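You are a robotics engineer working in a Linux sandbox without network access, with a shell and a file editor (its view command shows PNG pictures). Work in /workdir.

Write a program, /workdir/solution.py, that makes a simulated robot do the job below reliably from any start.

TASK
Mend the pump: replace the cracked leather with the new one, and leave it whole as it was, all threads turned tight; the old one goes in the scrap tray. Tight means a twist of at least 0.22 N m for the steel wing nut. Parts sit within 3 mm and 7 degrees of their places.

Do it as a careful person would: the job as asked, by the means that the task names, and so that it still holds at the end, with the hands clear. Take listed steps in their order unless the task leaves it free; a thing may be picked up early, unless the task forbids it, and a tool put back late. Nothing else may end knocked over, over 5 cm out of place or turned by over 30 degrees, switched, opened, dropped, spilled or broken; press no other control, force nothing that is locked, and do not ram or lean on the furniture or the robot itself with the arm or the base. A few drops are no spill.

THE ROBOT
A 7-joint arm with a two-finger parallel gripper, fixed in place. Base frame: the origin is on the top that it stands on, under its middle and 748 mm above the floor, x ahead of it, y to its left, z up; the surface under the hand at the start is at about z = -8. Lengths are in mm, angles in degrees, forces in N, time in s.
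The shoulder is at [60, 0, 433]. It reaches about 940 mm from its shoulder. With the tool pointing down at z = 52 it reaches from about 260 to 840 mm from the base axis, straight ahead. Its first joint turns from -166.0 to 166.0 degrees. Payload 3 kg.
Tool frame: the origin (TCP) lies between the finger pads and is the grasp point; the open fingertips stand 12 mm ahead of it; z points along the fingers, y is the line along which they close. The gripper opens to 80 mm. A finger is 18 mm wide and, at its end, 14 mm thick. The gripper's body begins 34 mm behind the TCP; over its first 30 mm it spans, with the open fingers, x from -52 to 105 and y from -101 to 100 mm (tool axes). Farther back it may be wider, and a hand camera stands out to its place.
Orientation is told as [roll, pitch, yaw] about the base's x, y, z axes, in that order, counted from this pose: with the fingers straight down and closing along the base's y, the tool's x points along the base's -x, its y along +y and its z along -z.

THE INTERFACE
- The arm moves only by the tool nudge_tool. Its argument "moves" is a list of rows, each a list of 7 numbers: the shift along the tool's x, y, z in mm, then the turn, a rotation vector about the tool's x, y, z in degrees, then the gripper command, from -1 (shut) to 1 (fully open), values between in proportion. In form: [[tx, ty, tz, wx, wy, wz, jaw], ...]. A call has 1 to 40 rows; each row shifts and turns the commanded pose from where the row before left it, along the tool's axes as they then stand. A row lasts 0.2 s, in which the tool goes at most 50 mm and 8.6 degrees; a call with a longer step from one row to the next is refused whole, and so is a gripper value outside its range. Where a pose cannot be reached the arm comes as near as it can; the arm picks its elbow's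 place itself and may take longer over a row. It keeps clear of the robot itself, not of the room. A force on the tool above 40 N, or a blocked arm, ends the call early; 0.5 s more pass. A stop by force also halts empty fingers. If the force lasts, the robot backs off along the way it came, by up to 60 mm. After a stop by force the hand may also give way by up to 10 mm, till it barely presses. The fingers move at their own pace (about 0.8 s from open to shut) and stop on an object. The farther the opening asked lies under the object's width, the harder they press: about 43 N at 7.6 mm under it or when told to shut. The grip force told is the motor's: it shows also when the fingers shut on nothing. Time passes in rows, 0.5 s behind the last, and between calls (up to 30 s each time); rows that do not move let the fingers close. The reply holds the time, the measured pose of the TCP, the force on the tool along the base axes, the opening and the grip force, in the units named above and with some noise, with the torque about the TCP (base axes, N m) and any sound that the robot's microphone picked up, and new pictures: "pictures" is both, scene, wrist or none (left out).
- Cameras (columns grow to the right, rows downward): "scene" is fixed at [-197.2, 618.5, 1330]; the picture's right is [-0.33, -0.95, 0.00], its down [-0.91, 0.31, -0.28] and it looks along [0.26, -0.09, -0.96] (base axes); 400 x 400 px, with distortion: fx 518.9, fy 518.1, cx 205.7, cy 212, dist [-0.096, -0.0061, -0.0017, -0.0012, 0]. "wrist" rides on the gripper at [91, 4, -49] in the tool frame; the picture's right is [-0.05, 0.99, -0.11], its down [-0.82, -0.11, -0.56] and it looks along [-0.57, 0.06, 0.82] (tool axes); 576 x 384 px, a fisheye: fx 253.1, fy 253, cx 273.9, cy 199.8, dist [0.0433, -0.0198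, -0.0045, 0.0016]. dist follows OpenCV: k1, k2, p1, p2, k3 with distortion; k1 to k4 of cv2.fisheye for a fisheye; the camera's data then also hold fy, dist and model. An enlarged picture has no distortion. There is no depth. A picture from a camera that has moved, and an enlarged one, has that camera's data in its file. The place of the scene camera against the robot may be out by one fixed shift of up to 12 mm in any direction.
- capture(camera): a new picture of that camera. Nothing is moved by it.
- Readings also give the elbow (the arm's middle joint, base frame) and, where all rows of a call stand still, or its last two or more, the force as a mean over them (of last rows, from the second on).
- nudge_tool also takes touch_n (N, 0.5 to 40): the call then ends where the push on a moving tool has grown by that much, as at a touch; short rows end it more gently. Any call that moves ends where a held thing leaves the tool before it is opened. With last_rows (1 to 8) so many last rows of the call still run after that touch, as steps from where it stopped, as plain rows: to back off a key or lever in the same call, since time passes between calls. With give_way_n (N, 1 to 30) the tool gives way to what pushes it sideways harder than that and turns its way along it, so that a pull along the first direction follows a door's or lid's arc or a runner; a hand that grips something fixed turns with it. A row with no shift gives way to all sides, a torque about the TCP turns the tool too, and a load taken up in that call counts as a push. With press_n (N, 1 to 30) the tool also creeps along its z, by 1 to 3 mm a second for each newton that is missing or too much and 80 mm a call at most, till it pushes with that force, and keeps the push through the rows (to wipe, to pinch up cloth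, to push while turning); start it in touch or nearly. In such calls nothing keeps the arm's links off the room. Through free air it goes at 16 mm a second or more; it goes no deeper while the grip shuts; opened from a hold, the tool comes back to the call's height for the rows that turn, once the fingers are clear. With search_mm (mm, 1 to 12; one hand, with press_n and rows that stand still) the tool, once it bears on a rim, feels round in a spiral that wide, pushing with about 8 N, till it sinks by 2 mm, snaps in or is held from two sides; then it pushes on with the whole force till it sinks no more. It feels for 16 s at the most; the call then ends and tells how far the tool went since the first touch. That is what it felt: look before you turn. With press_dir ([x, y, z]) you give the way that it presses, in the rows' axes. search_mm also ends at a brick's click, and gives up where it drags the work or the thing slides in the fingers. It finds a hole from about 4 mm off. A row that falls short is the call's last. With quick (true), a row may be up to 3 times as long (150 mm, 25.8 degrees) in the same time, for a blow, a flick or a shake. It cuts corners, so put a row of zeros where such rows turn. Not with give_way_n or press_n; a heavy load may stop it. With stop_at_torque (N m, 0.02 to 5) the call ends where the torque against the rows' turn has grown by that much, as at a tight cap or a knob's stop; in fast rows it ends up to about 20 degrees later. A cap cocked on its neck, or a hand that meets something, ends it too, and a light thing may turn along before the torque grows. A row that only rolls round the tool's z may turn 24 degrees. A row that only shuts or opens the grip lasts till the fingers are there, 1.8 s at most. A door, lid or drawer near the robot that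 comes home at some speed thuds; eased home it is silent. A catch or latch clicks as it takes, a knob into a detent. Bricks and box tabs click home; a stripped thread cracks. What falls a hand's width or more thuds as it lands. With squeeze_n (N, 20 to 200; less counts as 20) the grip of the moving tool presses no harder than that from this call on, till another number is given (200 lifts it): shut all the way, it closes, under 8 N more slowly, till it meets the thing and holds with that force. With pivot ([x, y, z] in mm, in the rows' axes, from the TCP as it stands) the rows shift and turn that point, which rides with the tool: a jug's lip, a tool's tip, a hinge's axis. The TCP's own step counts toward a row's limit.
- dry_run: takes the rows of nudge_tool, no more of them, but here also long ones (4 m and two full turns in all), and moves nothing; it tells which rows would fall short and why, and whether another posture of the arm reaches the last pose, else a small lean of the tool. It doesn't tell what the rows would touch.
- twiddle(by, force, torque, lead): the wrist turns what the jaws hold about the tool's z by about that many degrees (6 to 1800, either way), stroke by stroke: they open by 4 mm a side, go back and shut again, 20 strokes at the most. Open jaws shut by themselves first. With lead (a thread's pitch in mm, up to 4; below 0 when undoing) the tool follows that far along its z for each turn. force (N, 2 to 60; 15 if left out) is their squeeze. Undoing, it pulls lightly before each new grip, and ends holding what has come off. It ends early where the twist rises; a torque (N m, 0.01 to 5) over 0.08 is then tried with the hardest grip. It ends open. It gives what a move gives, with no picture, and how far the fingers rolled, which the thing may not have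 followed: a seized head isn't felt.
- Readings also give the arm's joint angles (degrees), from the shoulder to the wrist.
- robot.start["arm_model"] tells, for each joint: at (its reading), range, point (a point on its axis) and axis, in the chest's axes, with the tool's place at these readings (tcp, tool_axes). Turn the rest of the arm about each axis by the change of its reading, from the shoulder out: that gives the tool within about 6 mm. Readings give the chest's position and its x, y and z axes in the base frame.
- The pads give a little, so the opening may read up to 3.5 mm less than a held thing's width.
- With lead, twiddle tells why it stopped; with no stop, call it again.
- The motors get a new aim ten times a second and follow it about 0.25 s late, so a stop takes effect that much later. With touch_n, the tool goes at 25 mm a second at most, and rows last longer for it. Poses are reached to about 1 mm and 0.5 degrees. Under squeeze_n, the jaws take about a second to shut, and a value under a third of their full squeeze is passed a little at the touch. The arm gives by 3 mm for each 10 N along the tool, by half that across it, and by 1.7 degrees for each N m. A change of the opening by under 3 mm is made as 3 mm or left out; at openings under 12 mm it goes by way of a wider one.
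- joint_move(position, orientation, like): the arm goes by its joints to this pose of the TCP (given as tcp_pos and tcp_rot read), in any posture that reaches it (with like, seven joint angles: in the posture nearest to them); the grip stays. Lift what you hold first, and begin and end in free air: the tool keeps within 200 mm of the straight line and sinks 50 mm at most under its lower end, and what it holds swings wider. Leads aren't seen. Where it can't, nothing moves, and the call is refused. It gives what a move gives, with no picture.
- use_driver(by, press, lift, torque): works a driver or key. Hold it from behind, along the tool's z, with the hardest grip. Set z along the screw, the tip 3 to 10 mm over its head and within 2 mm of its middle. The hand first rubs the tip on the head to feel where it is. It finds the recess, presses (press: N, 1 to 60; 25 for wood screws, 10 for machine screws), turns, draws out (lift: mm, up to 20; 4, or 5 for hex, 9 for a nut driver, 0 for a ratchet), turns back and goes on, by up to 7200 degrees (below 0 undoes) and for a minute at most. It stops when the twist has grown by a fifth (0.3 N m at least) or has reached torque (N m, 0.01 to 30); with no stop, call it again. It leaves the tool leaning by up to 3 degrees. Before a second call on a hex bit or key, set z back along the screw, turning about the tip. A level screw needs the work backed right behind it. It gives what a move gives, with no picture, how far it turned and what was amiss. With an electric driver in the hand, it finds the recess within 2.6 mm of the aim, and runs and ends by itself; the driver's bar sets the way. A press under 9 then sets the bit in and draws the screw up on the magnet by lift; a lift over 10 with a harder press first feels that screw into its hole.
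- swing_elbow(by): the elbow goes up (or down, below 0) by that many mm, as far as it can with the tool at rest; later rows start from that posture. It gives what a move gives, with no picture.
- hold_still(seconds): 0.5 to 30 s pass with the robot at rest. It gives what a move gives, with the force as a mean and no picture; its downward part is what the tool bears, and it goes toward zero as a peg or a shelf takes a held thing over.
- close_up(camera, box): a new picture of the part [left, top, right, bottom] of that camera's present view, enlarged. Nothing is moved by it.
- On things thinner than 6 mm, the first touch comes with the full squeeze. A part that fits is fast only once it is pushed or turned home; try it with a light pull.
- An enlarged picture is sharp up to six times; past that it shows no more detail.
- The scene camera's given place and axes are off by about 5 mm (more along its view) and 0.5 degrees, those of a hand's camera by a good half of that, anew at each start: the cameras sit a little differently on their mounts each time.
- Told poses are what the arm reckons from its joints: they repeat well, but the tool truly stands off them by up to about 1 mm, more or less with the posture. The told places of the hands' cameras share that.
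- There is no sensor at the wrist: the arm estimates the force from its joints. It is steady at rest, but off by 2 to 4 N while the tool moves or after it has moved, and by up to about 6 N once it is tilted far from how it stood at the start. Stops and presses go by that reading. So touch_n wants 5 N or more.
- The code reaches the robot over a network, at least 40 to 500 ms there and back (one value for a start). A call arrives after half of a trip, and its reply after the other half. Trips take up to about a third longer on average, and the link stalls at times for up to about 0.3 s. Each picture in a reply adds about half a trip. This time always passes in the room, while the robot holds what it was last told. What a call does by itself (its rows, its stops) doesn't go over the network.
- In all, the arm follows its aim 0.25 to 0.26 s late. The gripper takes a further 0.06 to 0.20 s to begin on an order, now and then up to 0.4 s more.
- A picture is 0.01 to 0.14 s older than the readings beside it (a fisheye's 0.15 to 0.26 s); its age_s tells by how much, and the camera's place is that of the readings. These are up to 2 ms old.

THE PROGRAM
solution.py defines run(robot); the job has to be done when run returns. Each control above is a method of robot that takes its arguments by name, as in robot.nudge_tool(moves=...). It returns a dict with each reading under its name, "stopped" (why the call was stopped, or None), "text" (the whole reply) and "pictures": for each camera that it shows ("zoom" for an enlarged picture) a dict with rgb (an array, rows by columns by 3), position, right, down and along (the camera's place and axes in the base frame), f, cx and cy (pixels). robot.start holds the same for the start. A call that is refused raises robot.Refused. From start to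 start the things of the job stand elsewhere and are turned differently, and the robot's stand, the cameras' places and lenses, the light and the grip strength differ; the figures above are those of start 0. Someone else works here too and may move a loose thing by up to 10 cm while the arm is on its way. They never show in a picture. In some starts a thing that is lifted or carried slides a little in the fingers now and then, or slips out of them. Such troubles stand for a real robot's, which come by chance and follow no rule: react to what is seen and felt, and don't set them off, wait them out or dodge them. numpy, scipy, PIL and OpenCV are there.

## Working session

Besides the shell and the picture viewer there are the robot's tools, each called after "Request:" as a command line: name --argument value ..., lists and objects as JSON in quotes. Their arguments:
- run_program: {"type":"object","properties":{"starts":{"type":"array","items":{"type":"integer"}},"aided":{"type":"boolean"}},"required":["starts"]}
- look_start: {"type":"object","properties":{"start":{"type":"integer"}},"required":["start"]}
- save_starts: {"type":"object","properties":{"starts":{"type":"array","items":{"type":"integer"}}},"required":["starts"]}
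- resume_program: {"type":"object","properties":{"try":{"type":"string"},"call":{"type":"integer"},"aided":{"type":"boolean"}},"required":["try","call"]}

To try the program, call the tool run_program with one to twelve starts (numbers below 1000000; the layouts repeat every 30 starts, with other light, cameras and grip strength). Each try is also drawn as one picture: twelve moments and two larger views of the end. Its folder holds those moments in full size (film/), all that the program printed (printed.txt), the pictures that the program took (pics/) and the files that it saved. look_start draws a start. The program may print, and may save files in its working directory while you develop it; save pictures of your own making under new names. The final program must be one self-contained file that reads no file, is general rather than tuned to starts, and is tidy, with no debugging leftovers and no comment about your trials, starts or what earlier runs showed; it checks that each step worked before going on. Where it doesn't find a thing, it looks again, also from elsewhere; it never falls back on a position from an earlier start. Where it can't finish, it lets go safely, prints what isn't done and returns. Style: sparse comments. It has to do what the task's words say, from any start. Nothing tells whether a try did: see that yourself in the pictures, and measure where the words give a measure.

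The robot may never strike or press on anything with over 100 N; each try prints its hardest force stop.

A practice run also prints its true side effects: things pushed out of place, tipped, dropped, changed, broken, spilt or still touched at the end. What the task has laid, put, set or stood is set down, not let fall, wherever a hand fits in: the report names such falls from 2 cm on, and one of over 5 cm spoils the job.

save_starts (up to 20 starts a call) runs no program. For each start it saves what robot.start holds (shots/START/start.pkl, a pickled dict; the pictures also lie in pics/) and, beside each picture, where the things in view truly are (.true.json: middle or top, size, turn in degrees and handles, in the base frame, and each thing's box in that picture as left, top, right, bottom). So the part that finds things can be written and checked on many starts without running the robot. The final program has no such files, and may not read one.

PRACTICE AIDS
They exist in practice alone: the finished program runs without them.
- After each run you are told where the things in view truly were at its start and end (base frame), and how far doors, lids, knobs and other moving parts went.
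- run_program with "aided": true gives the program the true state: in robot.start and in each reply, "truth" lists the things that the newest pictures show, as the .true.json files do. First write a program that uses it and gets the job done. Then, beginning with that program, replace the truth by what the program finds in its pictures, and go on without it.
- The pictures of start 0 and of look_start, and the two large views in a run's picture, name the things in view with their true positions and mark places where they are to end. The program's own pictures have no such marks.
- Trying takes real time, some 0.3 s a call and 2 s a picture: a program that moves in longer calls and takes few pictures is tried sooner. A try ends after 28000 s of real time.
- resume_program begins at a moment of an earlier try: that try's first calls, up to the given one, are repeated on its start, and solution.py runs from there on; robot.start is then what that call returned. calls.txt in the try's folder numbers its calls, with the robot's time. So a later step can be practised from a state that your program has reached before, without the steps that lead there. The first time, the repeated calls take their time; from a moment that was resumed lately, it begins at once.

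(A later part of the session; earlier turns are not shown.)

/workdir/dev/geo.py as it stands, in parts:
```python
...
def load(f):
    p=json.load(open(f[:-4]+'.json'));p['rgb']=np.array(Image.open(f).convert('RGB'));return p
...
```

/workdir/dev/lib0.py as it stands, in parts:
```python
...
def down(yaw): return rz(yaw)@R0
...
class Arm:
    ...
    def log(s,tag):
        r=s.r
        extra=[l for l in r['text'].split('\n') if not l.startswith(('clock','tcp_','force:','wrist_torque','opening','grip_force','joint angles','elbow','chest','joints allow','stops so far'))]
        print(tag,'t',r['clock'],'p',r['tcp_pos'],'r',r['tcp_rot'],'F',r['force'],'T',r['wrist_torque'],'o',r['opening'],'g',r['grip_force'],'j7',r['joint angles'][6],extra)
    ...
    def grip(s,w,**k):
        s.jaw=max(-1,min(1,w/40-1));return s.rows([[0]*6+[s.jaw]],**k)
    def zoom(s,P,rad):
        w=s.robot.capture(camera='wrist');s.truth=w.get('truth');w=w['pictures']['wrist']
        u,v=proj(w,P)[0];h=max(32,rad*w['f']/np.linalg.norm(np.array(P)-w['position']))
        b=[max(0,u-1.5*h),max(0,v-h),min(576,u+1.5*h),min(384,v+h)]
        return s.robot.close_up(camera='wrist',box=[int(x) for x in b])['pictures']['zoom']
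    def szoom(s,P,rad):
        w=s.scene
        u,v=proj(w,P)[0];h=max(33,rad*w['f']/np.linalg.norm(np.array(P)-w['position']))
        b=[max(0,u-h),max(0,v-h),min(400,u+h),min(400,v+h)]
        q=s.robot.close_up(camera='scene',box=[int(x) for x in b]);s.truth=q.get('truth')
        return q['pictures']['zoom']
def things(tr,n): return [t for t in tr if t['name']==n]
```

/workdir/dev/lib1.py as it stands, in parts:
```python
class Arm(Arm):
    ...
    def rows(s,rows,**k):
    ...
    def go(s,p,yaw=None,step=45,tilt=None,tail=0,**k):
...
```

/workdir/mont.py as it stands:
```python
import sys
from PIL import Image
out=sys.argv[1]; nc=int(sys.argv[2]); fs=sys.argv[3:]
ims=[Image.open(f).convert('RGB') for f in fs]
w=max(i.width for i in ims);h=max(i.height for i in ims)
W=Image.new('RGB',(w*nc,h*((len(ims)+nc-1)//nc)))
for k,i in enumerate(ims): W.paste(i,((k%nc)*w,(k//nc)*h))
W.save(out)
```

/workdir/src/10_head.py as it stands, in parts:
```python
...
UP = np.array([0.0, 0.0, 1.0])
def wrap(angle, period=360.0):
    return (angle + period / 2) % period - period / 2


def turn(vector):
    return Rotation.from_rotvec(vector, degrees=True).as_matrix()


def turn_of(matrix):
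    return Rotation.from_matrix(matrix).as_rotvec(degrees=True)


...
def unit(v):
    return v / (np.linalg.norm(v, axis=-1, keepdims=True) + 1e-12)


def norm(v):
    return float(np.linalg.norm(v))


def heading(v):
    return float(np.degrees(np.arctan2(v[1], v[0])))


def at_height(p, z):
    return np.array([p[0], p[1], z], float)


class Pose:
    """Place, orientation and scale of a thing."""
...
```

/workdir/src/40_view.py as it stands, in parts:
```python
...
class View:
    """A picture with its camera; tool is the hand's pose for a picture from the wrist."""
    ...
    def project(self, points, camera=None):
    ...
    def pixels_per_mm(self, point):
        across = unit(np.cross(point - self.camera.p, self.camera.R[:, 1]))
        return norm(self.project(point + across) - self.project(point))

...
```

Request:
run_program --starts '[0]' --aided true

```text
start 0: the program crashed; ended at 0 s after 0 calls; force stops 0; side effects: none; picture: runs/015_start0/film.png
truly, at the start (base frame, mm): hand pump foot middle [203.0, 494.0, 60.0], turned -89.0 degrees; new leather middle [172.0, 183.0, 11.0], turned -84.0 degrees; brass pump barrel middle [190.0, 493.0, 70.0], turned -89.0 degrees; blue pump head middle [173.0, 493.0, 130.0], turned -89.0 degrees; steel wing nut middle [189.0, 547.0, 127.0], turned -89.0 degrees; steel wing nut middle [191.0, 440.0, 127.0], turned -89.0 degrees; scrap top [135.0, 694.0, -4.0], turned -51.0 degrees; hand pump leaflet middle [446.0, 431.0, 124.0], turned -93.0 degrees; spares board middle [172.0, 183.0, -4.0], turned -84.0 degrees
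truly, at the end (base frame, mm): hand pump foot middle [203.0, 494.0, 60.0], turned -89.0 degrees; new leather middle [172.0, 183.0, 11.0], turned -84.0 degrees; brass pump barrel middle [190.0, 493.0, 70.0], turned -89.0 degrees; blue pump head middle [173.0, 493.0, 130.0], turned -89.0 degrees; steel wing nut middle [189.0, 547.0, 127.0], turned -89.0 degrees; steel wing nut middle [191.0, 440.0, 127.0], turned -89.0 degrees; scrap top [135.0, 694.0, -4.0], turned -51.0 degrees; hand pump leaflet middle [446.0, 431.0, 124.0], turned -93.0 degrees; spares board middle [172.0, 183.0, -4.0], turned -84.0 degrees
Traceback (most recent call last):
KeyError: 'run'
```

```bash
cd /workdir && cat > dev/truth.py <<'E'
import json,numpy as np
def truth(n):
    T={}
    for c in('scene','wrist'):
        for t in json.load(open(f'/workdir/shots/{n}/pics/000_{c}.true.json'))['things']:T[t['name']]=t
    return T
E
python3 - <<'E'
import sys;sys.path.insert(0,'dev')
from truth import *
from scipy.spatial.transform import Rotation as Rot
rz=lambda a:Rot.from_euler('z',a,degrees=True).as_matrix()
Ls=[]
for n in range(30):
    T=truth(n)
    Ls.append([*T['new leather']['centre'][:2],T['new leather']['foot_top_z'][1]])
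    l=T.get('hand pump leaflet')
    if not l: print(n,'no leaflet',list(T));continue
    R=rz(l['yaw']);o=[]
    for k in('brass pump barrel','scrap','new leather'):
        o.append((R.T@(np.array(T[k].get('centre',T[k].get('top')))-l['centre'])+[0,96,0])[:2].round().astype(int).tolist() if k in T else None)
    print(n,l['size'],(l['yaw']-T['hand pump foot']['yaw']+180)%360-180,o)
open('dev/e10.py','w').write('LS=%r\n'%Ls+'''
def run(robot):
    a=Arm(robot)
    a.go([*a.p[:2],400]);az0=60;H=np.array([60,0,350])+rz(az0)@[380,0,0];a.go(H,az0+150);a.grip(32);a.log('pre')
    for n,P in enumerate(LS):
        P=np.array(P);az=np.degrees(np.arctan2(P[1],P[0]-60))
        d=P[:2]-np.clip(P[:2],[-200,-130],[142,225]);h=np.degrees(np.arctan2(d[1],d[0]));out=rz(h)@[1,0,0];res=[]
        for lean in(0,10,15,20,25,30):
            R=rz(h)@Rot.from_euler('y',lean,degrees=True).as_matrix()@down(180)
            way=[(np.array([60,0,350])+rz(t)@[380,0,0],down(t+150)) for t in np.linspace(az0,az,6)[1:]]
            way+=[(P+out*120+[0,0,100],R),(P-R[:,2]*40,R),(P,R)]
            p,Q=a.cp,a.cR;rows=[]
            for p1,Q1 in way:
                rows.append([*(Q.T@(p1-p)),*Rot.from_matrix(Q.T@Q1).as_rotvec(degrees=True),a.jaw]);p,Q=p1,Q1
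            r=robot.dry_run(moves=[[float(x) for x in q] for q in rows]);t=r['text']
            if n==0 and lean==30:print(r)
            import re
            m=re.search(r'\\(row (\\d+): (.*?); short by ([\\d.]+)',t)
            res.append('ok' if not m else m[1]+':'+('body' if 'body' in m[2] else m[2][:9])+':'+m[3])
        print(n,P,round(np.linalg.norm(d)),round(h),res)
''')
E
cat dev/lib0.py dev/lib1.py dev/e10.py > solution.py && python3 -m py_compile solution.py
```

```text
0 [420.0, 193.0, 265.0] -4.0 [[-49, -163], [-246, -228], [262, -165]]
1 [420.0, 193.0, 265.0] -32.0 [[194, -150], [-16, -209], [482, -37]]
2 no leaflet ['hand pump foot', 'new leather', 'brass pump barrel', 'blue pump head', 'steel wing nut', 'scrap']
3 [420.0, 193.0, 265.0] 20.0 [[-43, -185], [-216, -132], [249, -286]]
4 [420.0, 193.0, 265.0] -8.0 [[56, -159], [-154, -206], [355, -138]]
5 [420.0, 193.0, 265.0] -11.0 [[111, -169], [-76, -210], [421, -142]]
6 no leaflet ['hand pump foot', 'new leather', 'brass pump barrel', 'blue pump head', 'steel wing nut', 'scrap']
7 [420.0, 193.0, 265.0] -7.0 [[107, -151], [-118, -202], [414, -109]]
8 [420.0, 193.0, 265.0] 9.0 [[-24, -131], [-259, -170], [287, -212]]
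9 no leaflet ['hand pump foot', 'new leather', 'brass pump barrel', 'blue pump head', 'steel wing nut', 'scrap']
10 [420.0, 193.0, 265.0] -4.0 [[-65, -145], [-252, -156], [251, -185]]
11 no leaflet ['hand pump foot', 'new leather', 'brass pump barrel', 'blue pump head', 'steel wing nut', 'scrap']
12 [420.0, 193.0, 265.0] -6.0 [[85, -141], [-115, -217], [389, -152]]
13 no leaflet ['hand pump foot', 'new leather', 'brass pump barrel', 'blue pump head', 'steel wing nut', 'scrap']
14 [420.0, 193.0, 265.0] -16.0 [[70, -161], [-180, -213], [345, -118]]
15 [420.0, 193.0, 265.0] -5.0 [[26, -128], [-198, -151], [324, -135]]
16 [420.0, 193.0, 265.0] -20.0 [[16, -165], [-187, -209], [332, -101]]
17 [420.0, 193.0, 265.0] 7.0 [[-163, -119], [-366, -119], [146, -178]]
18 no leaflet ['hand pump foot', 'new leather', 'brass pump barrel', 'blue pump head', 'steel wing nut', 'scrap', 'spares board']
19 no leaflet ['hand pump foot', 'new leather', 'brass pump barrel', 'blue pump head', 'steel wing nut', 'scrap', 'spares board']
20 [420.0, 193.0, 265.0] -6.0 [[3, -137], [-226, -123], [313, -183]]
21 [420.0, 193.0, 265.0] -18.0 [[-65, -163], [-284, -207], [230, -191]]
22 [420.0, 193.0, 265.0] -4.0 [[-5, -176], [-216, -226], [293, -141]]
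23 no leaflet ['hand pump foot', 'new leather', 'brass pump barrel', 'blue pump head', 'steel wing nut', 'scrap', 'spares board']
24 [420.0, 193.0, 265.0] 1.0 [[45, -122], [-170, -189], [356, -151]]
25 no leaflet ['hand pump foot', 'new leather', 'brass pump barrel', 'blue pump head', 'steel wing nut', 'scrap', 'spares board']
26 [420.0, 193.0, 265.0] -30.0 [[-10, -151], [-236, -169], [301, -184]]
27 no leaflet ['hand pump foot', 'new leather', 'brass pump barrel', 'blue pump head', 'steel wing nut', 'scrap', 'spares board']
28 no leaflet ['hand pump foot', 'new leather', 'brass pump barrel', 'blue pump head', 'steel wing nut', 'scrap']
29 no leaflet ['hand pump foot', 'new leather', 'brass pump barrel', 'blue pump head', 'steel wing nut', 'scrap']
```

Request:
run_program --starts '[0]' --aided true

```text
start 0: the program ran to its end; ended at 75 s after 183 calls; force stops 0; side effects: none; picture: runs/016_start0/film.png
truly, at the start (base frame, mm): hand pump foot middle [203.0, 494.0, 60.0], turned -89.0 degrees; new leather middle [172.0, 183.0, 11.0], turned -84.0 degrees; brass pump barrel middle [190.0, 493.0, 70.0], turned -89.0 degrees; blue pump head middle [173.0, 493.0, 130.0], turned -89.0 degrees; steel wing nut middle [189.0, 547.0, 127.0], turned -89.0 degrees; steel wing nut middle [191.0, 440.0, 127.0], turned -89.0 degrees; scrap top [135.0, 694.0, -4.0], turned -51.0 degrees; hand pump leaflet middle [446.0, 431.0, 124.0], turned -93.0 degrees; spares board middle [172.0, 183.0, -4.0], turned -84.0 degrees
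truly, at the end (base frame, mm): hand pump foot middle [203.0, 494.0, 60.0], turned -89.0 degrees; new leather middle [172.0, 183.0, 11.0], turned -84.0 degrees; brass pump barrel middle [190.0, 493.0, 70.0], turned -89.0 degrees; blue pump head middle [173.0, 493.0, 130.0], turned -89.0 degrees; steel wing nut middle [189.0, 547.0, 127.0], turned -89.0 degrees; steel wing nut middle [191.0, 440.0, 127.0], turned -89.0 degrees; scrap top [135.0, 694.0, -4.0], turned -51.0 degrees; hand pump leaflet middle [446.0, 431.0, 124.0], turned -93.0 degrees; spares board middle [172.0, 183.0, -4.0], turned -84.0 degrees
8:body:24.0', '8:body:10.0', 'ok']
1 [-11. 255.  24.] 30 90 ['8:body:35.0', '8:body:26.0', '8:body:4.0', 'ok', 'ok', 'ok']
2 [222. 132.  30.] 80 0 ['ok', 'ok', 'ok', 'ok', 'ok', 'ok']
3 [-74. 302.  23.] 77 90 ['6:body:7.0', '6:body:19.0', '6:body:24.0', '6:body:34.0', '6:body:42.0', '6:body:48.0']
4 [228. -21.  27.] 86 0 ['ok', 'ok', 'ok', 'ok', 'ok', 'ok']
5 [ 68. 276.  32.] 51 90 ['ok', 'ok', 'ok', 'ok', 'ok', 'ok']
6 [300. -29.  24.] 158 0 ['ok', 'ok', 'ok', 'ok', 'ok', 'ok']
7 [187. 251.  25.] 52 30 ['ok', 'ok', 'ok', 'ok', 'ok', 'ok']
8 [251. -19.  26.] 109 0 ['ok', 'ok', 'ok', 'ok', 'ok', 'ok']
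9 [ -58. -284.   24.] 154 -90 ['ok', 'ok', 'ok', 'ok', 'ok', 'ok']
10 [ 29. 236.  25.] 11 90 ['8:body:35.0', '8:body:30.0', '8:body:26.0', '8:body:22.0', '8:body:17.0', '8:body:7.0']
11 [175. 107.  25.] 33 0 ['6:joint 3, :17.0', '8:body:27.0', '8:body:24.0', '8:body:19.0', 'ok', 'ok']
12 [-75. 274.  27.] 49 90 ['7:body:55.0', '6:body:9.0', '6:body:16.0', '6:body:23.0', '6:body:32.0', '6:body:40.0']
13 [-49. 272.  23.] 47 90 ['7:body:41.0', 'ok', 'ok', 'ok', 'ok', 'ok']
14 [-41. 289.  24.] 64 90 ['ok', 'ok', 'ok', 'ok', 'ok', 'ok']
15 [-21. 285.  27.] 60 90 ['ok', 'ok', 'ok', 'ok', 'ok', 'ok']
16 [-35. 253.  23.] 28 90 ['8:body:36.0', '8:body:29.0', '8:body:14.0', 'ok', 'ok', 'ok']
17 [216.  56.  32.] 74 0 ['ok', 'ok', 'ok', 'ok', 'ok', 'ok']
18 [-20. 262.  25.] 37 90 ['8:body:35.0', 'ok', 'ok', 'ok', 'ok', 'ok']
19 [-74. 257.  24.] 32 90 ['7:body:78.0', '6:body:6.0', '6:body:10.0', '6:body:20.0', '6:body:29.0', '6:body:35.0']
20 [-10. 243.  31.] 18 90 ['8:body:29.0', '8:body:22.0', '8:body:19.0', '8:body:14.0', '8:body:6.0', 'ok']
21 [ 255. -147.   30.] 114 -9 ['ok', 'ok', 'ok', 'ok', 'ok', 'ok']
22 [234. -32.  24.] 92 0 ['ok', 'ok', 'ok', 'ok', 'ok', 'ok']
23 [-76. 265.  23.] 40 90 ['7:body:67.0', '6:body:10.0', '6:body:18.0', '6:body:22.0', '6:body:34.0', '6:body:43.0']
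24 [-27. 240.  26.] 15 90 ['8:body:34.0', '8:body:27.0', '8:body:24.0', '8:body:20.0', '8:body:12.0', 'ok']
25 [ 43. 246.  27.] 21 90 ['8:body:32.0', '8:body:26.0', '8:body:21.0', '8:body:14.0', 'ok', 'ok']
26 [201.  21.  24.] 59 0 ['6:body:55.0', 'ok', '7:joint 4, :11.0', 'ok', 'ok', 'ok']
27 [172. 160.  26.] 30 0 ['8:body:34.0', '8:body:27.0', '8:body:24.0', '8:body:19.0', '8:body:9.0', 'ok']
28 [ 19. 257.  28.] 32 90 ['8:body:31.0', '8:body:20.0', 'ok', 'ok', 'ok', 'ok']
29 [-109.  241.   25.] 16 90 ['5:body:52.0', '5:body:52.0', '5:body:52.0', '5:body:52.0', '5:body:52.0', '5:body:52.0']
```

```bash
cd /workdir && head -c 1200 runs/016_start0/printed.txt; echo; python3 - <<'E'
import sys;sys.path.insert(0,'dev')
from truth import *
import matplotlib
E
python3 - <<'E'
import sys;sys.path.insert(0,'dev')
from truth import *
for n in range(30):
    T=truth(n);o=[]
    for k in('brass pump barrel','scrap','new leather'):
        c=T[k].get('centre',T[k].get('top'));o.append((round(np.degrees(np.arctan2(c[1],c[0]-60))),round(np.hypot(c[0]-60,c[1]))))
    print(n,o,T['hand pump foot']['yaw'])
E
cat > dev/e11.py <<'E'
def goR(a,p,R,step=40,**k):
    p0,Rc=a.cp,a.cR;w=Rot.from_matrix(Rc.T@R).as_rotvec(degrees=True)
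    n=int(max(1,np.ceil(np.linalg.norm(p-p0)/step),np.ceil(np.linalg.norm(w)/8)));rows=[]
    for i in range(n):
        rows.append([*(Rc.T@(p-p0)/n),*(w/n),a.jaw]);Rc=Rc@Rot.from_rotvec(w/n,degrees=True).as_matrix()
    return a.rows(rows,**k)
def dry(a,way):
    p,Q=a.cp,a.cR;rows=[]
    for p1,Q1 in way:
        rows.append([*(Q.T@(p1-p)),*Rot.from_matrix(Q.T@Q1).as_rotvec(degrees=True),a.jaw]);p,Q=p1,Q1
    return a.robot.dry_run(moves=[[float(x) for x in q] for q in rows])
def run(robot):
    a=Arm(robot);tr=robot.start['truth'];a.scene=robot.start['pictures']['scene']
    L=things(tr,'new leather')[0];P=np.array([*L['centre'][:2],L['foot_top_z'][1]-3])
    d=P[:2]-np.clip(P[:2],[-200,-130],[145,215]);h=np.degrees(np.arctan2(d[1],d[0]));out=rz(h)@[1,0,0]
    az=min(95,np.degrees(np.arctan2(P[1],P[0]-60)))
    a.go([*a.p[:2],400]);H=np.array([60,0,330])+rz(az)@[380,0,0];a.go(H,h+180);a.grip(32);a.log('pre');print(a.r['joint angles'])
    q=np.array(a.r['joint angles'])+[-40,0,35,0,0,0,0]
    a.r=robot.joint_move(position=[float(x) for x in P+out*120+[0,0,230]],orientation=a.r['tcp_rot'],like=q.tolist());a.cp,a.cR=a.p,a.R;a.log('jm');print(a.r['joint angles'])
    for lean in(0,10,15,20,25,30,35):
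        R=rz(h)@Rot.from_euler('y',lean,degrees=True).as_matrix()@down(180)
        G=P-[0,0,4]-R[:,2]*6
        way=[(P+out*120+[0,0,100],R),(G-R[:,2]*40,R),(G,R)]
        r=dry(a,way);print(lean,r['text'][:200],repr(r['would fall short'])[:20])
        if 'row' not in r['text']:break
    for p,Q in way:
        goR(a,p,Q,touch_n=10);a.log('way');print(a.r['joint angles']);a.zoom(P,60)
    a.szoom(P,150)
    a.grip(0,squeeze_n=25);a.log('grip');a.zoom(P,40);print(things(a.truth,'new leather'))
    for p,Q in way[1::-1]:
        goR(a,p,Q,step=5);a.log('way');a.zoom(a.p,40);print(things(a.truth,'new leather'))
    a.grip(0,squeeze_n=200);a.log('grip');a.zoom(a.p,40);print(things(a.truth,'new leather'))
E
cat dev/lib0.py dev/lib1.py dev/e11.py > solution.py && python3 -m py_compile solution.py
```

```text
pre t 8.9 p [250.0, 329.3, 351.0] r [0.0, 0.0, -149.9] F [0.5, -0.6, 0.8] T [0.07, 0.08, -0.02] o 31.8 g 0.0 j7 -135.6 ['mean force: [0.47, -0.64, 0.79]']
{'stopped': None, 'text': 'every row is in reach', 'every row is in reach': '', 'truth': [{'name': 'hand pump foot', 'centre': [203.0, 494.0, 60.0], 'size': [167.0, 137.0, 137.0], 'yaw': -89.0, 'tilt': 0, 'foot_top_z': [-8.0, 128.0]}, {'name': 'new leather', 'centre': [172.0, 183.0, 11.0], 'size': [46.0, 46.0, 20.0], 'yaw': -84.0, 'tilt': 0, 'foot_top_z': [1.0, 21.0]}, {'name': 'brass pump barrel', 'centre': [190.0, 493.0, 70.0], 'size': [46.0, 46.0, 74.0], 'yaw': -89.0, 'tilt': 0, 'foot_top_z': [32.0, 107.0]}, {'name': 'blue pump head', 'centre': [173.0, 493.0, 130.0], 'size': [137.0, 84.0, 72.0], 'yaw': -89.0, 'tilt': 0, 'foot_top_z': [94.0, 166.0]}, {'name': 'steel wing nut', 'centre': [189.0, 547.0, 127.0], 'size': [39.0, 17.0, 20.0], 'yaw': -89.0, 'tilt': 0, 'foot_top_z': [116.0, 137.0]}, {'name': 'steel wing nut',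 'centre': [191.0, 440.0, 127.0], 'size': [39.0, 17.0, 20.0], 'yaw': -89.0, 'tilt': 0, 'foot_top_z': [116.0, 137.0]}, {'name': 'scrap', 'top': [135.0, 694.0, -4.0], 'size': [120.0, 113.0], 'yaw': -51.0}, {'name': '
0 [(75, 510), (84, 698), (59, 215)] -89.0
1 [(72, 492), (62, 684), (106, 265)] -126.0
2 [(62, 475), (74, 645), (39, 209)] -80.0
3 [(78, 511), (69, 665), (114, 330)] -141.0
4 [(-38, 432), (-41, 646), (-7, 169)] 129.0
5 [(38, 404), (27, 570), (88, 276)] -179.0
6 [(17, 509), (29, 730), (-7, 242)] -157.0
7 [(26, 484), (17, 695), (63, 281)] 172.0
8 [(-42, 455), (-41, 693), (-6, 192)] 123.0
9 [(-87, 561), (-75, 766), (-113, 308)] 126.0
10 [(62, 480), (57, 662), (97, 238)] -133.0
11 [(6, 408), (6, 657), (43, 157)] 172.0
12 [(72, 438), (65, 642), (116, 305)] -144.0
13 [(78, 486), (66, 688), (112, 293)] -121.0
14 [(79, 498), (69, 729), (109, 306)] -127.0
15 [(73, 498), (65, 707), (106, 296)] -134.0
16 [(78, 514), (70, 706), (111, 270)] -121.0
17 [(69, 398), (80, 576), (20, 166)] -84.0
18 [(67, 464), (65, 670), (107, 274)] -135.0
19 [(76, 469), (70, 686), (118, 290)] -118.0
20 [(69, 478), (62, 693), (106, 253)] -125.0
21 [(-73, 459), (-77, 679), (-37, 244)] 102.0
22 [(22, 435), (30, 639), (-10, 177)] -143.0
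23 [(78, 485), (70, 691), (117, 298)] -145.0
24 [(71, 469), (69, 692), (110, 255)] -135.0
25 [(64, 519), (55, 710), (94, 247)] -139.0
26 [(58, 384), (70, 590), (8, 143)] -65.0
27 [(14, 405), (7, 624), (55, 195)] -174.0
28 [(70, 482), (59, 665), (99, 260)] -134.0
29 [(85, 466), (74, 669), (125, 294)] -136.0Traceback (most recent call last):
  File "<stdin>", line 3, in <module>
ModuleNotFoundError: No module named 'matplotlib'
```

Request:
run_program --starts '[29,10,19]' --aided true

```text
start 29: the program crashed; ended at 10 s after 4 calls; force stops 0; side effects: none; picture: runs/017_start29/film.png
truly, at the start (base frame, mm): hand pump foot middle [110.0, 454.0, 67.0], turned -136.0 degrees; new leather middle [-109.0, 241.0, 14.0], turned -130.0 degrees; brass pump barrel middle [101.0, 464.0, 77.0], turned -136.0 degrees; blue pump head middle [88.0, 477.0, 142.0], turned -136.0 degrees; steel wing nut middle [142.0, 504.0, 139.0], turned -136.0 degrees; steel wing nut middle [59.0, 424.0, 138.0], turned -136.0 degrees; scrap top [241.0, 644.0, -2.0], turned -151.0 degrees
truly, at the end (base frame, mm): hand pump foot middle [110.0, 454.0, 67.0], turned -136.0 degrees; new leather middle [-109.0, 241.0, 14.0], turned -130.0 degrees; brass pump barrel middle [101.0, 464.0, 77.0], turned -136.0 degrees; blue pump head middle [88.0, 477.0, 142.0], turned -136.0 degrees; steel wing nut middle [142.0, 504.0, 139.0], turned -136.0 degrees; steel wing nut middle [59.0, 424.0, 138.0], turned -136.0 degrees; scrap top [241.0, 644.0, -2.0], turned -151.0 degrees; spares board middle [-109.0, 241.0, -2.0], turned -130.0 degrees; hand pump leaflet middle [382.0, 270.0, 126.0], turned -109.0 degrees
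pre t 9.3 p [26.6, 378.9, 330.8] r [0.1, 0.1, -89.8] F [0.4, -0.1, -0.3] T [-0.21, 0.08, 0.04] o 31.9 g 0.1 j7 -154.0 ['mean force: [0.37, -0.18, -0.2]']
[140.3, -28.9, -47.4, 155.4, -28.4, 48.6, -154.0]
Traceback (most recent call last):
  File "solution.py", line 122, in run
    a.r=robot.joint_move(position=[float(x) for x in P+out*120+[0,0,230]],orientation=a.r['tcp_rot'],like=q.tolist());a.cp,a.cR=a.p,a.R;a.log('jm');print(a.r['joint angles'])
        ~~~~~~~~~~~~~~~~^^^^^^^^^^^^^^^^^^^^^^^^^^^^^^^^^^^^^^^^^^^^^^^^^^^^^^^^^^^^^^^^^^^^^^^^^^^^^^^^^^^^^^^^^^^^^
Refused: it found no way there; nothing moved

start 10: the program crashed; ended at 12 s after 10 calls; force stops 0; side effects: none; picture: runs/017_start10/film.png
truly, at the start (base frame, mm): hand pump foot middle [297.0, 414.0, 65.0], turned -133.0 degrees; new leather middle [29.0, 236.0, 14.0], turned -134.0 degrees; brass pump barrel middle [287.0, 423.0, 75.0], turned -133.0 degrees; blue pump head middle [274.0, 435.0, 136.0], turned -133.0 degrees; steel wing nut middle [324.0, 463.0, 133.0], turned -133.0 degrees; steel wing nut middle [249.0, 383.0, 133.0], turned -133.0 degrees; scrap top [416.0, 558.0, -1.0], turned -128.0 degrees; hand pump leaflet middle [404.0, 202.0, 128.0], turned -137.0 degrees
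truly, at the end (base frame, mm): hand pump foot middle [297.0, 414.0, 65.0], turned -133.0 degrees; new leather middle [29.0, 236.0, 14.0], turned -134.0 degrees; brass pump barrel middle [287.0, 423.0, 75.0], turned -133.0 degrees; blue pump head middle [274.0, 435.0, 136.0], turned -133.0 degrees; steel wing nut middle [324.0, 463.0, 133.0], turned -133.0 degrees; steel wing nut middle [249.0, 383.0, 133.0], turned -133.0 degrees; scrap top [416.0, 558.0, -1.0], turned -128.0 degrees; spares board middle [29.0, 236.0, 0.0], turned -134.0 degrees; hand pump leaflet middle [404.0, 202.0, 128.0], turned -137.0 degrees
pre t 9.4 p [26.5, 378.9, 330.9] r [0.0, 0.0, -90.0] F [0.2, 0.9, -0.3] T [-0.3, 0.23, 0.09] o 32.4 g 0.0 j7 -164.2 ['mean force: [0.14, 0.69, -0.42]']
[120.7, -22.6, -27.0, 156.3, -14.4, 45.0, -164.2]
jm t 11.1 p [28.9, 356.4, 251.6] r [-0.2, -0.1, -90.0] F [0.7, -0.4, 0.6] T [-0.1, 0.13, 0.17] o 32.4 g 0.1 j7 -176.7 []
[91.3, -11.7, 4.0, 163.7, 2.3, 28.0, -176.7]
0 would fall short: row 3 (row 3: the arm would meet the robot's body; short by 36.0 mm and 0.0 degrees; no clear posture reaches the last pose from here) "row 3 (row 3: the a
10 would fall short: row 3 (row 3: the arm would meet the robot's body; short by 31.0 mm and 0.0 degrees; no clear posture reaches the last pose from here; it does with the tool turned by [-30.0, 0.0, 0. "row 3 (row 3: the a
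15 would fall short: row 3 (row 3: the arm would meet the robot's body; short by 27.0 mm and 0.0 degrees; no clear posture reaches the last pose from here; it does with the tool turned by [-21.0, -20.0,  "row 3 (row 3: the a
20 would fall short: row 3 (row 3: the arm would meet the robot's body; short by 24.0 mm and 0.0 degrees; no clear posture reaches the last pose from here; it does with the tool turned by [-15.0, 0.0, 0. "row 3 (row 3: the a
25 would fall short: row 3 (row 3: the arm would meet the robot's body; short by 17.0 mm and 0.0 degrees; no clear posture reaches the last pose from here; it does with the tool turned by [-11.0, -10.0,  "row 3 (row 3: the a
Traceback (most recent call last):
  File "solution.py", line 127, in run
    r=dry(a,way);print(lean,r['text'][:200],repr(r['would fall short'])[:20])
                                                 ~^^^^^^^^^^^^^^^^^^^^
KeyError: 'would fall short'

start 19: the program crashed; ended at 13 s after 6 calls; force stops 0; side effects: none; picture: runs/017_start19/film.png
truly, at the start (base frame, mm): hand pump foot middle [185.0, 448.0, 70.0], turned -118.0 degrees; new leather middle [-74.0, 257.0, 12.0], turned -129.0 degrees; brass pump barrel middle [172.0, 455.0, 81.0], turned -118.0 degrees; blue pump head middle [155.0, 464.0, 149.0], turned -118.0 degrees; steel wing nut middle [200.0, 509.0, 146.0], turned -118.0 degrees; steel wing nut middle [143.0, 401.0, 146.0], turned -118.0 degrees; scrap top [296.0, 644.0, -4.0], turned -106.0 degrees; spares board middle [-74.0, 257.0, -4.0], turned -129.0 degrees
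truly, at the end (base frame, mm): hand pump foot middle [185.0, 448.0, 70.0], turned -118.0 degrees; new leather middle [-74.0, 257.0, 12.0], turned -129.0 degrees; brass pump barrel middle [172.0, 455.0, 81.0], turned -118.0 degrees; blue pump head middle [155.0, 464.0, 149.0], turned -118.0 degrees; steel wing nut middle [200.0, 509.0, 146.0], turned -118.0 degrees; steel wing nut middle [143.0, 401.0, 146.0], turned -118.0 degrees; scrap top [296.0, 644.0, -4.0], turned -106.0 degrees; spares board middle [-74.0, 257.0, -4.0], turned -129.0 degrees
pre t 9.8 p [26.6, 379.7, 330.5] r [-0.1, -0.1, -89.9] F [-0.5, 1.5, -0.9] T [-0.15, 0.1, 0.15] o 31.8 g 0.1 j7 -168.5 ['mean force: [-0.53, 1.37, -1.03]']
[111.9, -21.1, -17.8, 156.3, -8.9, 44.3, -168.5]
jm t 12.1 p [-74.3, 376.6, 250.3] r [-0.1, -0.2, -90.2] F [-0.6, 0.2, -0.8] T [0.02, -0.03, -0.08] o 31.8 g 0.0 j7 -164.7 []
[80.4, -5.6, 30.3, 156.0, 6.1, 29.1, -164.7]
0 would fall short: row 3 (row 3: the arm would meet the robot's body; short by 34.0 mm and 0.0 degrees; no clear posture reaches the last pose from here; it does with the tool turned by [-15.0, 0.0, 0. "row 3 (row 3: the a
Traceback (most recent call last):
  File "solution.py", line 127, in run
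    r=dry(a,way);print(lean,r['text'][:200],repr(r['would fall short'])[:20])
                                                 ~^^^^^^^^^^^^^^^^^^^^
KeyError: 'would fall short'
```

```bash
cd /workdir
cat > src/60_arm.py <<'E'
# ---------------------------------------------------------------- the arm

class Trouble(Exception):
    """A step did not work."""


def hand_axes(yaw, lean=0.0):
    """Fingers down, the camera looking toward yaw; a lean takes the camera's side down."""
    return rz(yaw) @ turn([0, -lean, 0]) @ np.diag([-1.0, 1.0, -1.0])


def hand_yaw(pose):
    return heading(pose.R[:, 1]) - 90


def between(a, b, share):
    return Pose(a.p + share * (b.p - a.p), a.R @ turn(share * turn_of(a.R.T @ b.R)))


class Arm:
    def __init__(self, robot):
        self.robot = robot
        self.reading = robot.start
        self.model = {key: np.array(value, float) for key, value in robot.start["arm_model"].items()}
        self.chest = np.array(robot.start["chest position"], float)
        self.shoulder = self.chest + self.model["point"][0]
        self.aim = self.pose
        self.jaw = 1.0

    @property
    def pose(self):
        turned = Rotation.from_euler("xyz", self.reading["tcp_rot"], degrees=True).as_matrix()
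        return Pose(self.reading["tcp_pos"], turned @ hand_axes(0))

    @property
    def opening(self):
        return self.reading["opening"]

    def bearing(self, point):
        return heading(point - self.shoulder)

    def wrist_twist(self, pose):
        """How far the last joint is from the middle of its range, with the elbow up."""
        return wrap(self.bearing(pose.p) - hand_yaw(pose) - self.model["range"][6].mean())

    def forward(self, angles):
        """The joints' places and the tool's pose at these angles."""
        link, joints = Pose(self.chest), []
        for point, axis, change in zip(self.model["point"], self.model["axis"], angles - self.model["at"]):
            joints.append(link(point))
            R = turn(axis * change)
            link = link @ Pose(point - R @ point, R)
        return joints, link @ Pose(self.model["tcp"], self.model["tool_axes"].T)

    def elbow_swing(self, joints):
        return (joints[3] - self.shoulder) @ unit(np.cross(UP, joints[5] - self.shoulder))

    def set_posture(self, swing=0.0):
        """With the tool in free air, brings the elbow that far to the left of the arm's upright plane."""
        goal = self.aim

        def misfit(angles):
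            joints, tool = self.forward(angles)
            return np.r_[tool.p - goal.p, 4 * turn_of(tool.R @ goal.R.T),
                         0.2 * (self.elbow_swing(joints) - swing), 0.05 * angles[2]]

        low, high = self.model["range"].T
        guess = [self.bearing(goal.p), 10, 0, 130, 0, 40, self.wrist_twist(goal) + (low[6] + high[6]) / 2]
        angles = least_squares(misfit, np.clip(guess, low + 5, high - 5), bounds=(low + 4, high - 4), max_nfev=40).x
        try:
            self.reading = self.robot.joint_move(position=goal.p.tolist(), orientation=self.reading["tcp_rot"],
                                                 like=angles.tolist())
        except self.robot.Refused:
            return
        self.aim = self.pose

    def rows_through(self, poses, step, spin):
        rows, here = [], self.aim
        for goal in poses:
            start = here
            count = int(np.ceil(max(1, norm(goal.p - start.p) / step, norm(turn_of(start.R.T @ goal.R)) / spin)))
            for i in range(count):
                there = between(start, goal, (i + 1) / count)
                row = np.r_[here.R.T @ (there.p - here.p), turn_of(here.R.T @ there.R), self.jaw]
                rows.append(row.round(5).tolist())
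                here = there
        return rows

    def reaches(self, poses):
        try:
            return "would fall short" not in self.robot.dry_run(moves=self.rows_through(poses, 1000, 90))["text"]
        except self.robot.Refused:
            return False

    def run_rows(self, rows, **options):
        """Runs rows and keeps track of the commanded pose; False if something stopped them."""
        start = self.aim
        self.reading = self.robot.nudge_tool(moves=rows, **options)
        for row in rows:
            self.aim = self.aim @ Pose(row[:3], turn(row[3:6]))
        here = self.pose
        if self.reading["stopped"] and "row's line" in self.reading["text"] and norm(self.aim.p - start.p) > 0.1:
            way = unit(self.aim.p - start.p)
            self.aim = Pose(start.p + way * ((here.p - start.p) @ way), self.aim.R)
        elif self.reading["stopped"] or "press_n" in options or "give_way_n" in options:
            self.aim = here
        far = norm(here.p - self.aim.p) > 1.6 or norm(turn_of(here.R @ self.aim.R.T)) > 0.9
        self.aim = between(self.aim, here, 1.0 if far else 0.3)
        return not self.reading["stopped"]

    def move(self, *poses, step=45.0, spin=8.4, **options):
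        rows = self.rows_through(poses, step, spin)
        return all(self.run_rows(rows[i:i + 40], **options) for i in range(0, len(rows), 40))

    def set_jaws(self, width, **options):
        self.jaw = float(np.clip(width / 40 - 1, -1, 1))
        return self.run_rows([[0, 0, 0, 0, 0, 0, self.jaw]], **options)


E
sed -i 's/^from scipy.spatial.transform import Rotation/from scipy.optimize import least_squares\nfrom scipy.spatial.transform import Rotation/' src/10_head.py
cat > dev/lib2.py <<'E'
import pickle
def things(tr,n): return [t for t in tr if t['name']==n]
def log(a,tag):
    r=a.reading
    extra=[l for l in r['text'].split('\n') if not l.startswith(('clock','tcp_','force:','wrist_torque','opening','grip_force','joint angles','elbow','chest','joints allow','stops so far','mean force'))]
    print(tag,'t',r['clock'],'p',r['tcp_pos'],'r',r['tcp_rot'],'F',r['force'],'T',r['wrist_torque'],'o',r['opening'],'g',r['grip_force'],'q',np.round(r['joint angles']).astype(int).tolist(),extra)
def zoom(a,P,rad):
    w=a.robot.capture(camera='wrist');a.truth=w.get('truth');v=View(w['pictures']['wrist'])
    u=v.project(P);h=max(48,rad*v.pixels_per_mm(P));u=np.clip(u,h,v.size-h)
    return a.robot.close_up(camera='wrist',box=[int(x) for x in [*(u-h),*(u+h)]])['pictures']['zoom']
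E
cat > dev/e11.py <<'E'
def run(robot):
    a=Arm(robot);tr=robot.start['truth']
    L=things(tr,'new leather')[0];P=np.array([*L['centre'][:2],L['foot_top_z'][1]-3])
    d=P[:2]-np.clip(P[:2],[-200,-130],[145,215]);h=heading(d);out=rz(h)@[1,0,0]
    az=min(85,a.bearing(P));H=np.array([60,0,330])+rz(az)@[380,0,0]
    a.move(Pose(at_height(a.pose.p,400),a.pose.R),Pose(H,hand_axes(az+60)),Pose(H,hand_axes(h+180)));a.set_jaws(32);log(a,'pre')
    a.reading=robot.swing_elbow(by=300);log(a,'swing');print(a.elbow_swing(a.forward(np.array(a.reading['joint angles']))[0]))
    best=None
    for swing in(0,-50,-100):
        a.set_posture(swing);log(a,'posture')
        for lean in(0,10,15,20,25,30,35):
            R=hand_axes(h+180,lean)
            G=P-[0,0,4]-R[:,2]*6
            way=[Pose(P+out*120+[0,0,100],R),Pose(G-R[:,2]*40,R),Pose(G,R)]
            r=robot.dry_run(moves=a.rows_through(way,1000,90));print(lean,r['text'][:110])
            if 'short' not in r['text']:best=way;break
        if best:break
    for p in way:
        a.move(p,touch_n=10);log(a,'way');zoom(a,P,60)
    a.set_jaws(0,squeeze_n=25);log(a,'grip');zoom(a,P,40);print(things(a.truth,'new leather'))
    for p in way[1::-1]:
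        a.move(p,step=5);log(a,'way');zoom(a,a.pose.p,40);print(things(a.truth,'new leather'))
    a.set_jaws(0,squeeze_n=200);log(a,'grip');zoom(a,a.pose.p,40);print(things(a.truth,'new leather'))
E
cat src/{10_head,20_shape,40_view,60_arm}.py dev/lib2.py dev/e11.py > solution.py && python3 -m py_compile solution.py
```

```text
(no output)
```

Request:
run_program --starts '[29,10]' --aided true

```text
start 29: the program ran to its end; ended at 47 s after 31 calls; force stops 0; side effects: pp leather is still touched; picture: runs/018_start29/film.png
truly, at the start (base frame, mm): hand pump foot middle [110.0, 454.0, 67.0], turned -136.0 degrees; new leather middle [-109.0, 241.0, 14.0], turned -130.0 degrees; brass pump barrel middle [101.0, 464.0, 77.0], turned -136.0 degrees; blue pump head middle [88.0, 477.0, 142.0], turned -136.0 degrees; steel wing nut middle [142.0, 504.0, 139.0], turned -136.0 degrees; steel wing nut middle [59.0, 424.0, 138.0], turned -136.0 degrees; scrap top [241.0, 644.0, -2.0], turned -151.0 degrees
truly, at the end (base frame, mm): hand pump foot middle [110.0, 454.0, 67.0], turned -136.0 degrees; new leather middle [-109.0, 358.0, 112.0], turned -130.0 degrees; blue pump head middle [88.0, 477.0, 142.0], turned -136.0 degrees; steel wing nut middle [142.0, 504.0, 139.0], turned -136.0 degrees; steel wing nut middle [59.0, 424.0, 138.0], turned -136.0 degrees; scrap top [241.0, 644.0, -2.0], turned -151.0 degrees; spares board middle [-109.0, 241.0, -2.0], turned -130.0 degrees
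0.04, 0.04] o 31.9 g 0.1 q [115, -24, -32, 156, -18, 45, -172] ['out of reach, approached as far as the arm can: row 1']
-71.38133493773141
posture t 12.2 p [92.9, 378.6, 330.1] r [0.1, 0.2, -89.7] F [0.9, -0.4, 0.0] T [0.07, 0.2, 0.16] o 31.9 g 0.0 q [85, -20, 0, 157, 0, 43, -185] []
0 would fall short: row 3 (row 3: the arm would meet the robot's body; short by 36.0 mm and 0.0 degrees; no clea
10 would fall short: row 3 (row 3: the arm would meet the robot's body; short by 30.0 mm and 0.0 degrees; no clea
15 would fall short: row 3 (row 3: the arm would meet the robot's body; short by 26.0 mm and 0.0 degrees; no clea
20 would fall short: row 3 (row 3: the arm would meet the robot's body; short by 21.0 mm and 0.0 degrees; no clea
25 would fall short: row 3 (row 3: the arm would meet the robot's body; short by 5.0 mm and 0.0 degrees; no clear
30 every row is in reach
way t 25.4 p [-108.3, 360.9, 121.5] r [0.1, -29.8, -90.0] F [-0.4, -0.3, 0.2] T [0.04, -0.08, 0.14] o 31.9 g 0.0 q [97, 27, 13, 135, 6, 47, -164] []
way t 31.2 p [-109.4, 263.7, 57.8] r [0.1, -29.8, -90.0] F [-1.5, -0.5, 1.7] T [0.0, -0.01, 0.12] o 31.9 g 0.0 q [99, 32, 16, 147, 7, 29, -163] []
way t 33.9 p [-108.9, 244.1, 23.1] r [0.1, -29.8, -90.0] F [-1.1, -0.4, 0.3] T [0.01, 0.02, 0.09] o 31.9 g 0.0 q [101, 39, 14, 147, 7, 23, -163] []
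grip t 36.0 p [-108.9, 244.3, 23.1] r [0.2, -30.2, -90.1] F [-0.9, 0.0, 0.1] T [-0.05, 0.02, 0.09] o 15.2 g 22.9 q [101, 39, 14, 147, 7, 23, -163] []
[{'name': 'new leather', 'centre': [-109.0, 241.0, 14.0], 'size': [50.0, 50.0, 22.0], 'yaw': -129.0, 'tilt': 0, 'foot_top_z': [3.0, 25.0]}]
way t 38.8 p [-109.2, 264.2, 58.1] r [-0.3, -30.3, -89.8] F [-1.4, -0.5, -1.7] T [-0.22, -0.3, -0.04] o 15.2 g 22.9 q [98, 32, 16, 147, 7, 30, -163] []
[{'name': 'new leather', 'centre': [-109.0, 261.0, 49.0], 'size': [50.0, 50.0, 22.0], 'yaw': -129.0, 'tilt': 0, 'foot_top_z': [37.0, 60.0]}]
way t 44.7 p [-108.5, 361.6, 121.3] r [-0.3, -30.3, -89.8] F [0.3, -0.3, -0.5] T [0.06, -0.03, -0.06] o 15.2 g 22.5 q [97, 27, 13, 134, 6, 48, -165] []
[{'name': 'new leather', 'centre': [-109.0, 358.0, 112.0], 'size': [50.0, 50.0, 22.0], 'yaw': -129.0, 'tilt': 0, 'foot_top_z': [101.0, 123.0]}]
grip t 46.5 p [-108.6, 361.5, 121.0] r [-0.3, -30.3, -89.8] F [0.3, -0.3, -0.4] T [0.06, -0.02, -0.06] o 14.8 g 42.9 q [97, 27, 13, 134, 6, 48, -165] []
[{'name': 'new leather', 'centre': [-109.0, 358.0, 112.0], 'size': [50.0, 50.0, 22.0], 'yaw': -130.0, 'tilt': 0, 'foot_top_z': [101.0, 123.0]}]

start 10: the program ran to its end; ended at 41 s after 31 calls; force stops 0; side effects: pp leather is still touched; picture: runs/018_start10/film.png
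truly, at the start (base frame, mm): hand pump foot middle [297.0, 414.0, 65.0], turned -133.0 degrees; new leather middle [29.0, 236.0, 14.0], turned -134.0 degrees; brass pump barrel middle [287.0, 423.0, 75.0], turned -133.0 degrees; blue pump head middle [274.0, 435.0, 136.0], turned -133.0 degrees; steel wing nut middle [324.0, 463.0, 133.0], turned -133.0 degrees; steel wing nut middle [249.0, 383.0, 133.0], turned -133.0 degrees; scrap top [416.0, 558.0, -1.0], turned -128.0 degrees; hand pump leaflet middle [404.0, 202.0, 128.0], turned -137.0 degrees
truly, at the end (base frame, mm): hand pump foot middle [297.0, 414.0, 65.0], turned -133.0 degrees; new leather middle [28.0, 352.0, 110.0], turned -133.0 degrees; brass pump barrel middle [287.0, 423.0, 75.0], turned -133.0 degrees; blue pump head middle [274.0, 435.0, 136.0], turned -133.0 degrees; steel wing nut middle [324.0, 463.0, 133.0], turned -133.0 degrees; steel wing nut middle [249.0, 383.0, 133.0], turned -133.0 degrees; scrap top [416.0, 558.0, -1.0], turned -128.0 degrees; spares board middle [29.0, 236.0, 0.0], turned -134.0 degrees; hand pump leaflet middle [404.0, 202.0, 128.0], turned -137.0 degrees
F [-0.7, -0.1, -0.5] T [-0.14, -0.06, 0.13] o 32.4 g 0.1 q [109, -22, -26, 156, -14, 45, -175] ['out of reach, approached as far as the arm can: row 1']
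-55.496092064644984
posture t 11.2 p [93.2, 378.4, 329.6] r [-0.1, 0.0, -90.0] F [1.3, -0.9, 0.6] T [-0.04, 0.16, 0.17] o 32.4 g 0.0 q [85, -20, 0, 157, 0, 44, -185] []
0 would fall short: row 3 (row 3: the arm would meet the robot's body; short by 35.0 mm and 0.0 degrees; no clea
10 would fall short: row 3 (row 3: the arm would meet the robot's body; short by 30.0 mm and 0.0 degrees; no clea
15 would fall short: row 3 (row 3: the arm would meet the robot's body; short by 26.0 mm and 0.0 degrees; no clea
20 would fall short: row 3 (row 3: the arm would meet the robot's body; short by 22.0 mm and 0.0 degrees; no clea
25 would fall short: row 3 (row 3: the arm would meet the robot's body; short by 16.0 mm and 0.0 degrees; no clea
30 every row is in reach
way t 21.3 p [28.8, 356.2, 122.2] r [0.3, -29.8, -90.2] F [0.0, 1.0, 0.0] T [-0.07, 0.11, 0.15] o 32.4 g 0.0 q [89, 23, 5, 141, 0, 46, -176] []
way t 26.9 p [28.4, 259.2, 57.8] r [-0.3, -30.0, -90.0] F [0.3, 0.4, 0.0] T [-0.16, 0.11, 0.08] o 32.4 g 0.1 q [89, 29, 5, 154, -1, 27, -175] []
way t 29.4 p [28.7, 239.9, 25.5] r [-0.3, -30.0, -90.0] F [1.0, -0.1, -0.1] T [0.03, 0.18, 0.04] o 32.4 g 0.0 q [89, 36, 5, 154, -2, 20, -174] []
grip t 31.1 p [28.7, 240.0, 25.6] r [-0.3, -30.0, -90.0] F [1.1, -0.3, 0.0] T [0.07, 0.2, 0.03] o 15.1 g 18.1 q [89, 36, 5, 154, -2, 20, -174] []
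[{'name': 'new leather', 'centre': [29.0, 236.0, 14.0], 'size': [47.0, 47.0, 21.0], 'yaw': -134.0, 'tilt': 0, 'foot_top_z': [4.0, 25.0]}]
way t 33.6 p [28.5, 258.7, 58.0] r [0.1, -30.1, -89.9] F [0.1, -0.8, -2.0] T [-0.14, -0.03, 0.15] o 14.4 g 32.9 q [90, 29, 5, 154, -1, 27, -175] []
[{'name': 'new leather', 'centre': [29.0, 254.0, 47.0], 'size': [47.0, 47.0, 21.0], 'yaw': -133.0, 'tilt': 0, 'foot_top_z': [36.0, 57.0]}]
way t 39.4 p [27.9, 356.1, 121.0] r [0.1, -30.1, -89.9] F [0.1, -0.2, -0.6] T [-0.09, 0.06, 0.03] o 14.4 g 33.1 q [89, 23, 5, 141, 0, 46, -176] []
[{'name': 'new leather', 'centre': [28.0, 352.0, 110.0], 'size': [47.0, 47.0, 21.0], 'yaw': -133.0, 'tilt': 0, 'foot_top_z': [99.0, 120.0]}]
grip t 40.5 p [27.9, 356.3, 121.0] r [0.1, -30.1, -89.9] F [0.4, -0.4, -0.6] T [-0.08, 0.08, -0.01] o 14.4 g 32.7 q [89, 23, 5, 141, 0, 46, -176] []
[{'name': 'new leather', 'centre': [28.0, 352.0, 110.0], 'size': [47.0, 47.0, 21.0], 'yaw': -133.0, 'tilt': 0, 'foot_top_z': [99.0, 120.0]}]
```

```bash
cd /workdir
python3 mont.py v/a.png 3 $(ls runs/018_start29/pics/*zoom.png | sed -n '1p;3p;6p') $(ls runs/018_start10/pics/*zoom.png | sed -n '1p;3p;6p'); ls runs/005_start9/pics; cat dev/e3.py | head -30; cat runs/005_start9/calls.txt | head -40
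```

```text
000_scene.json
000_scene.png
000_wrist.json
000_wrist.png
024_wrist.json
024_wrist.png
025_zoom.json
025_zoom.png
026_zoom.json
026_zoom.png
027_zoom.json
027_zoom.png
043_wrist.json
043_wrist.png
044_zoom.json
044_zoom.png
045_zoom.json
045_zoom.png
047_zoom.json
047_zoom.png
052_zoom.json
052_zoom.png
054_zoom.json
054_zoom.png
057_zoom.json
057_zoom.png
def run(robot):
    a=Arm(robot);tr=robot.start['truth'];a.scene=robot.start['pictures']['scene']
    b=things(tr,'brass pump barrel')[0];c=np.array(b['centre']);yaw=b['yaw']
    Rp=rz(yaw)
    nuts=sorted(things(tr,'steel wing nut'),key=lambda t:-(Rp.T@t['centre'])[0])
    n=np.array(nuts[0]['centre']);z0=nuts[0]['foot_top_z'][0]
    def state():
        t=robot.capture(camera='wrist')['truth']
        q=min(things(t,'steel wing nut'),key=lambda t:np.linalg.norm(t['centre']-n))
        print('    NUT',q['centre'],q['yaw'],q['tilt'],q['foot_top_z'],[(f['centre'],f['yaw']) for f in things(t,'hand pump foot')])
        return q
    a.go([*a.p[:2],400])
    a.go([*n[:2],400],yaw+180)
    a.grip(28)
    q=nuts[0]
    for i in range(14):
        y=yaw+130+wrap(q['yaw']-yaw-130,180)
        z=q['foot_top_z'][0]
        a.go([*n[:2],z+40],y)
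        a.go([*n[:2],z+18],y,touch_n=8);a.log('down')
        a.grip(0,squeeze_n=60);a.log('shut')
        if i==0:
            for k in range(6):
                a.rows([[0,0,0,0,0,-5,-1]]);a.log('t5')
            a.rows([[0,0,-0.1,0,0,-15,-1]]*10);a.log('turned')
        else:
            a.rows([[0,0,-0.1,0,0,-20,-1]]*9);a.log('turned')
        q=state()
        a.rows([[0,0,-1,0,0,0,-1]]*3,touch_n=6);a.log('pull')
        q2=state()
1 0.9 s nudge_tool
2 3.2 s nudge_tool
3 4.8 s nudge_tool
4 6.7 s nudge_tool
5 7.8 s nudge_tool
6 8.9 s nudge_tool
7 10.1 s nudge_tool
8 11.2 s nudge_tool
9 12.3 s nudge_tool
10 13.4 s nudge_tool
11 15.5 s nudge_tool
12 18.2 s nudge_tool
13 19.8 s nudge_tool
14 20.9 s nudge_tool
15 23.6 s nudge_tool
16 25.1 s nudge_tool
17 26.1 s nudge_tool
18 28.9 s nudge_tool
19 29.2 s capture
20 29.8 s close_up
21 30.4 s close_up
22 31.0 s close_up
23 32.7 s nudge_tool
24 33.8 s nudge_tool
25 37.2 s nudge_tool
26 39.1 s nudge_tool
27 40.3 s nudge_tool
28 42.6 s nudge_tool
29 44.1 s nudge_tool
30 45.2 s nudge_tool
31 47.5 s nudge_tool
32 49.0 s nudge_tool
33 50.1 s nudge_tool
34 52.4 s nudge_tool
35 52.8 s capture
36 53.5 s close_up
37 54.1 s close_up
38 54.7 s close_up
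39 56.2 s nudge_tool
40 57.5 s nudge_tool
```

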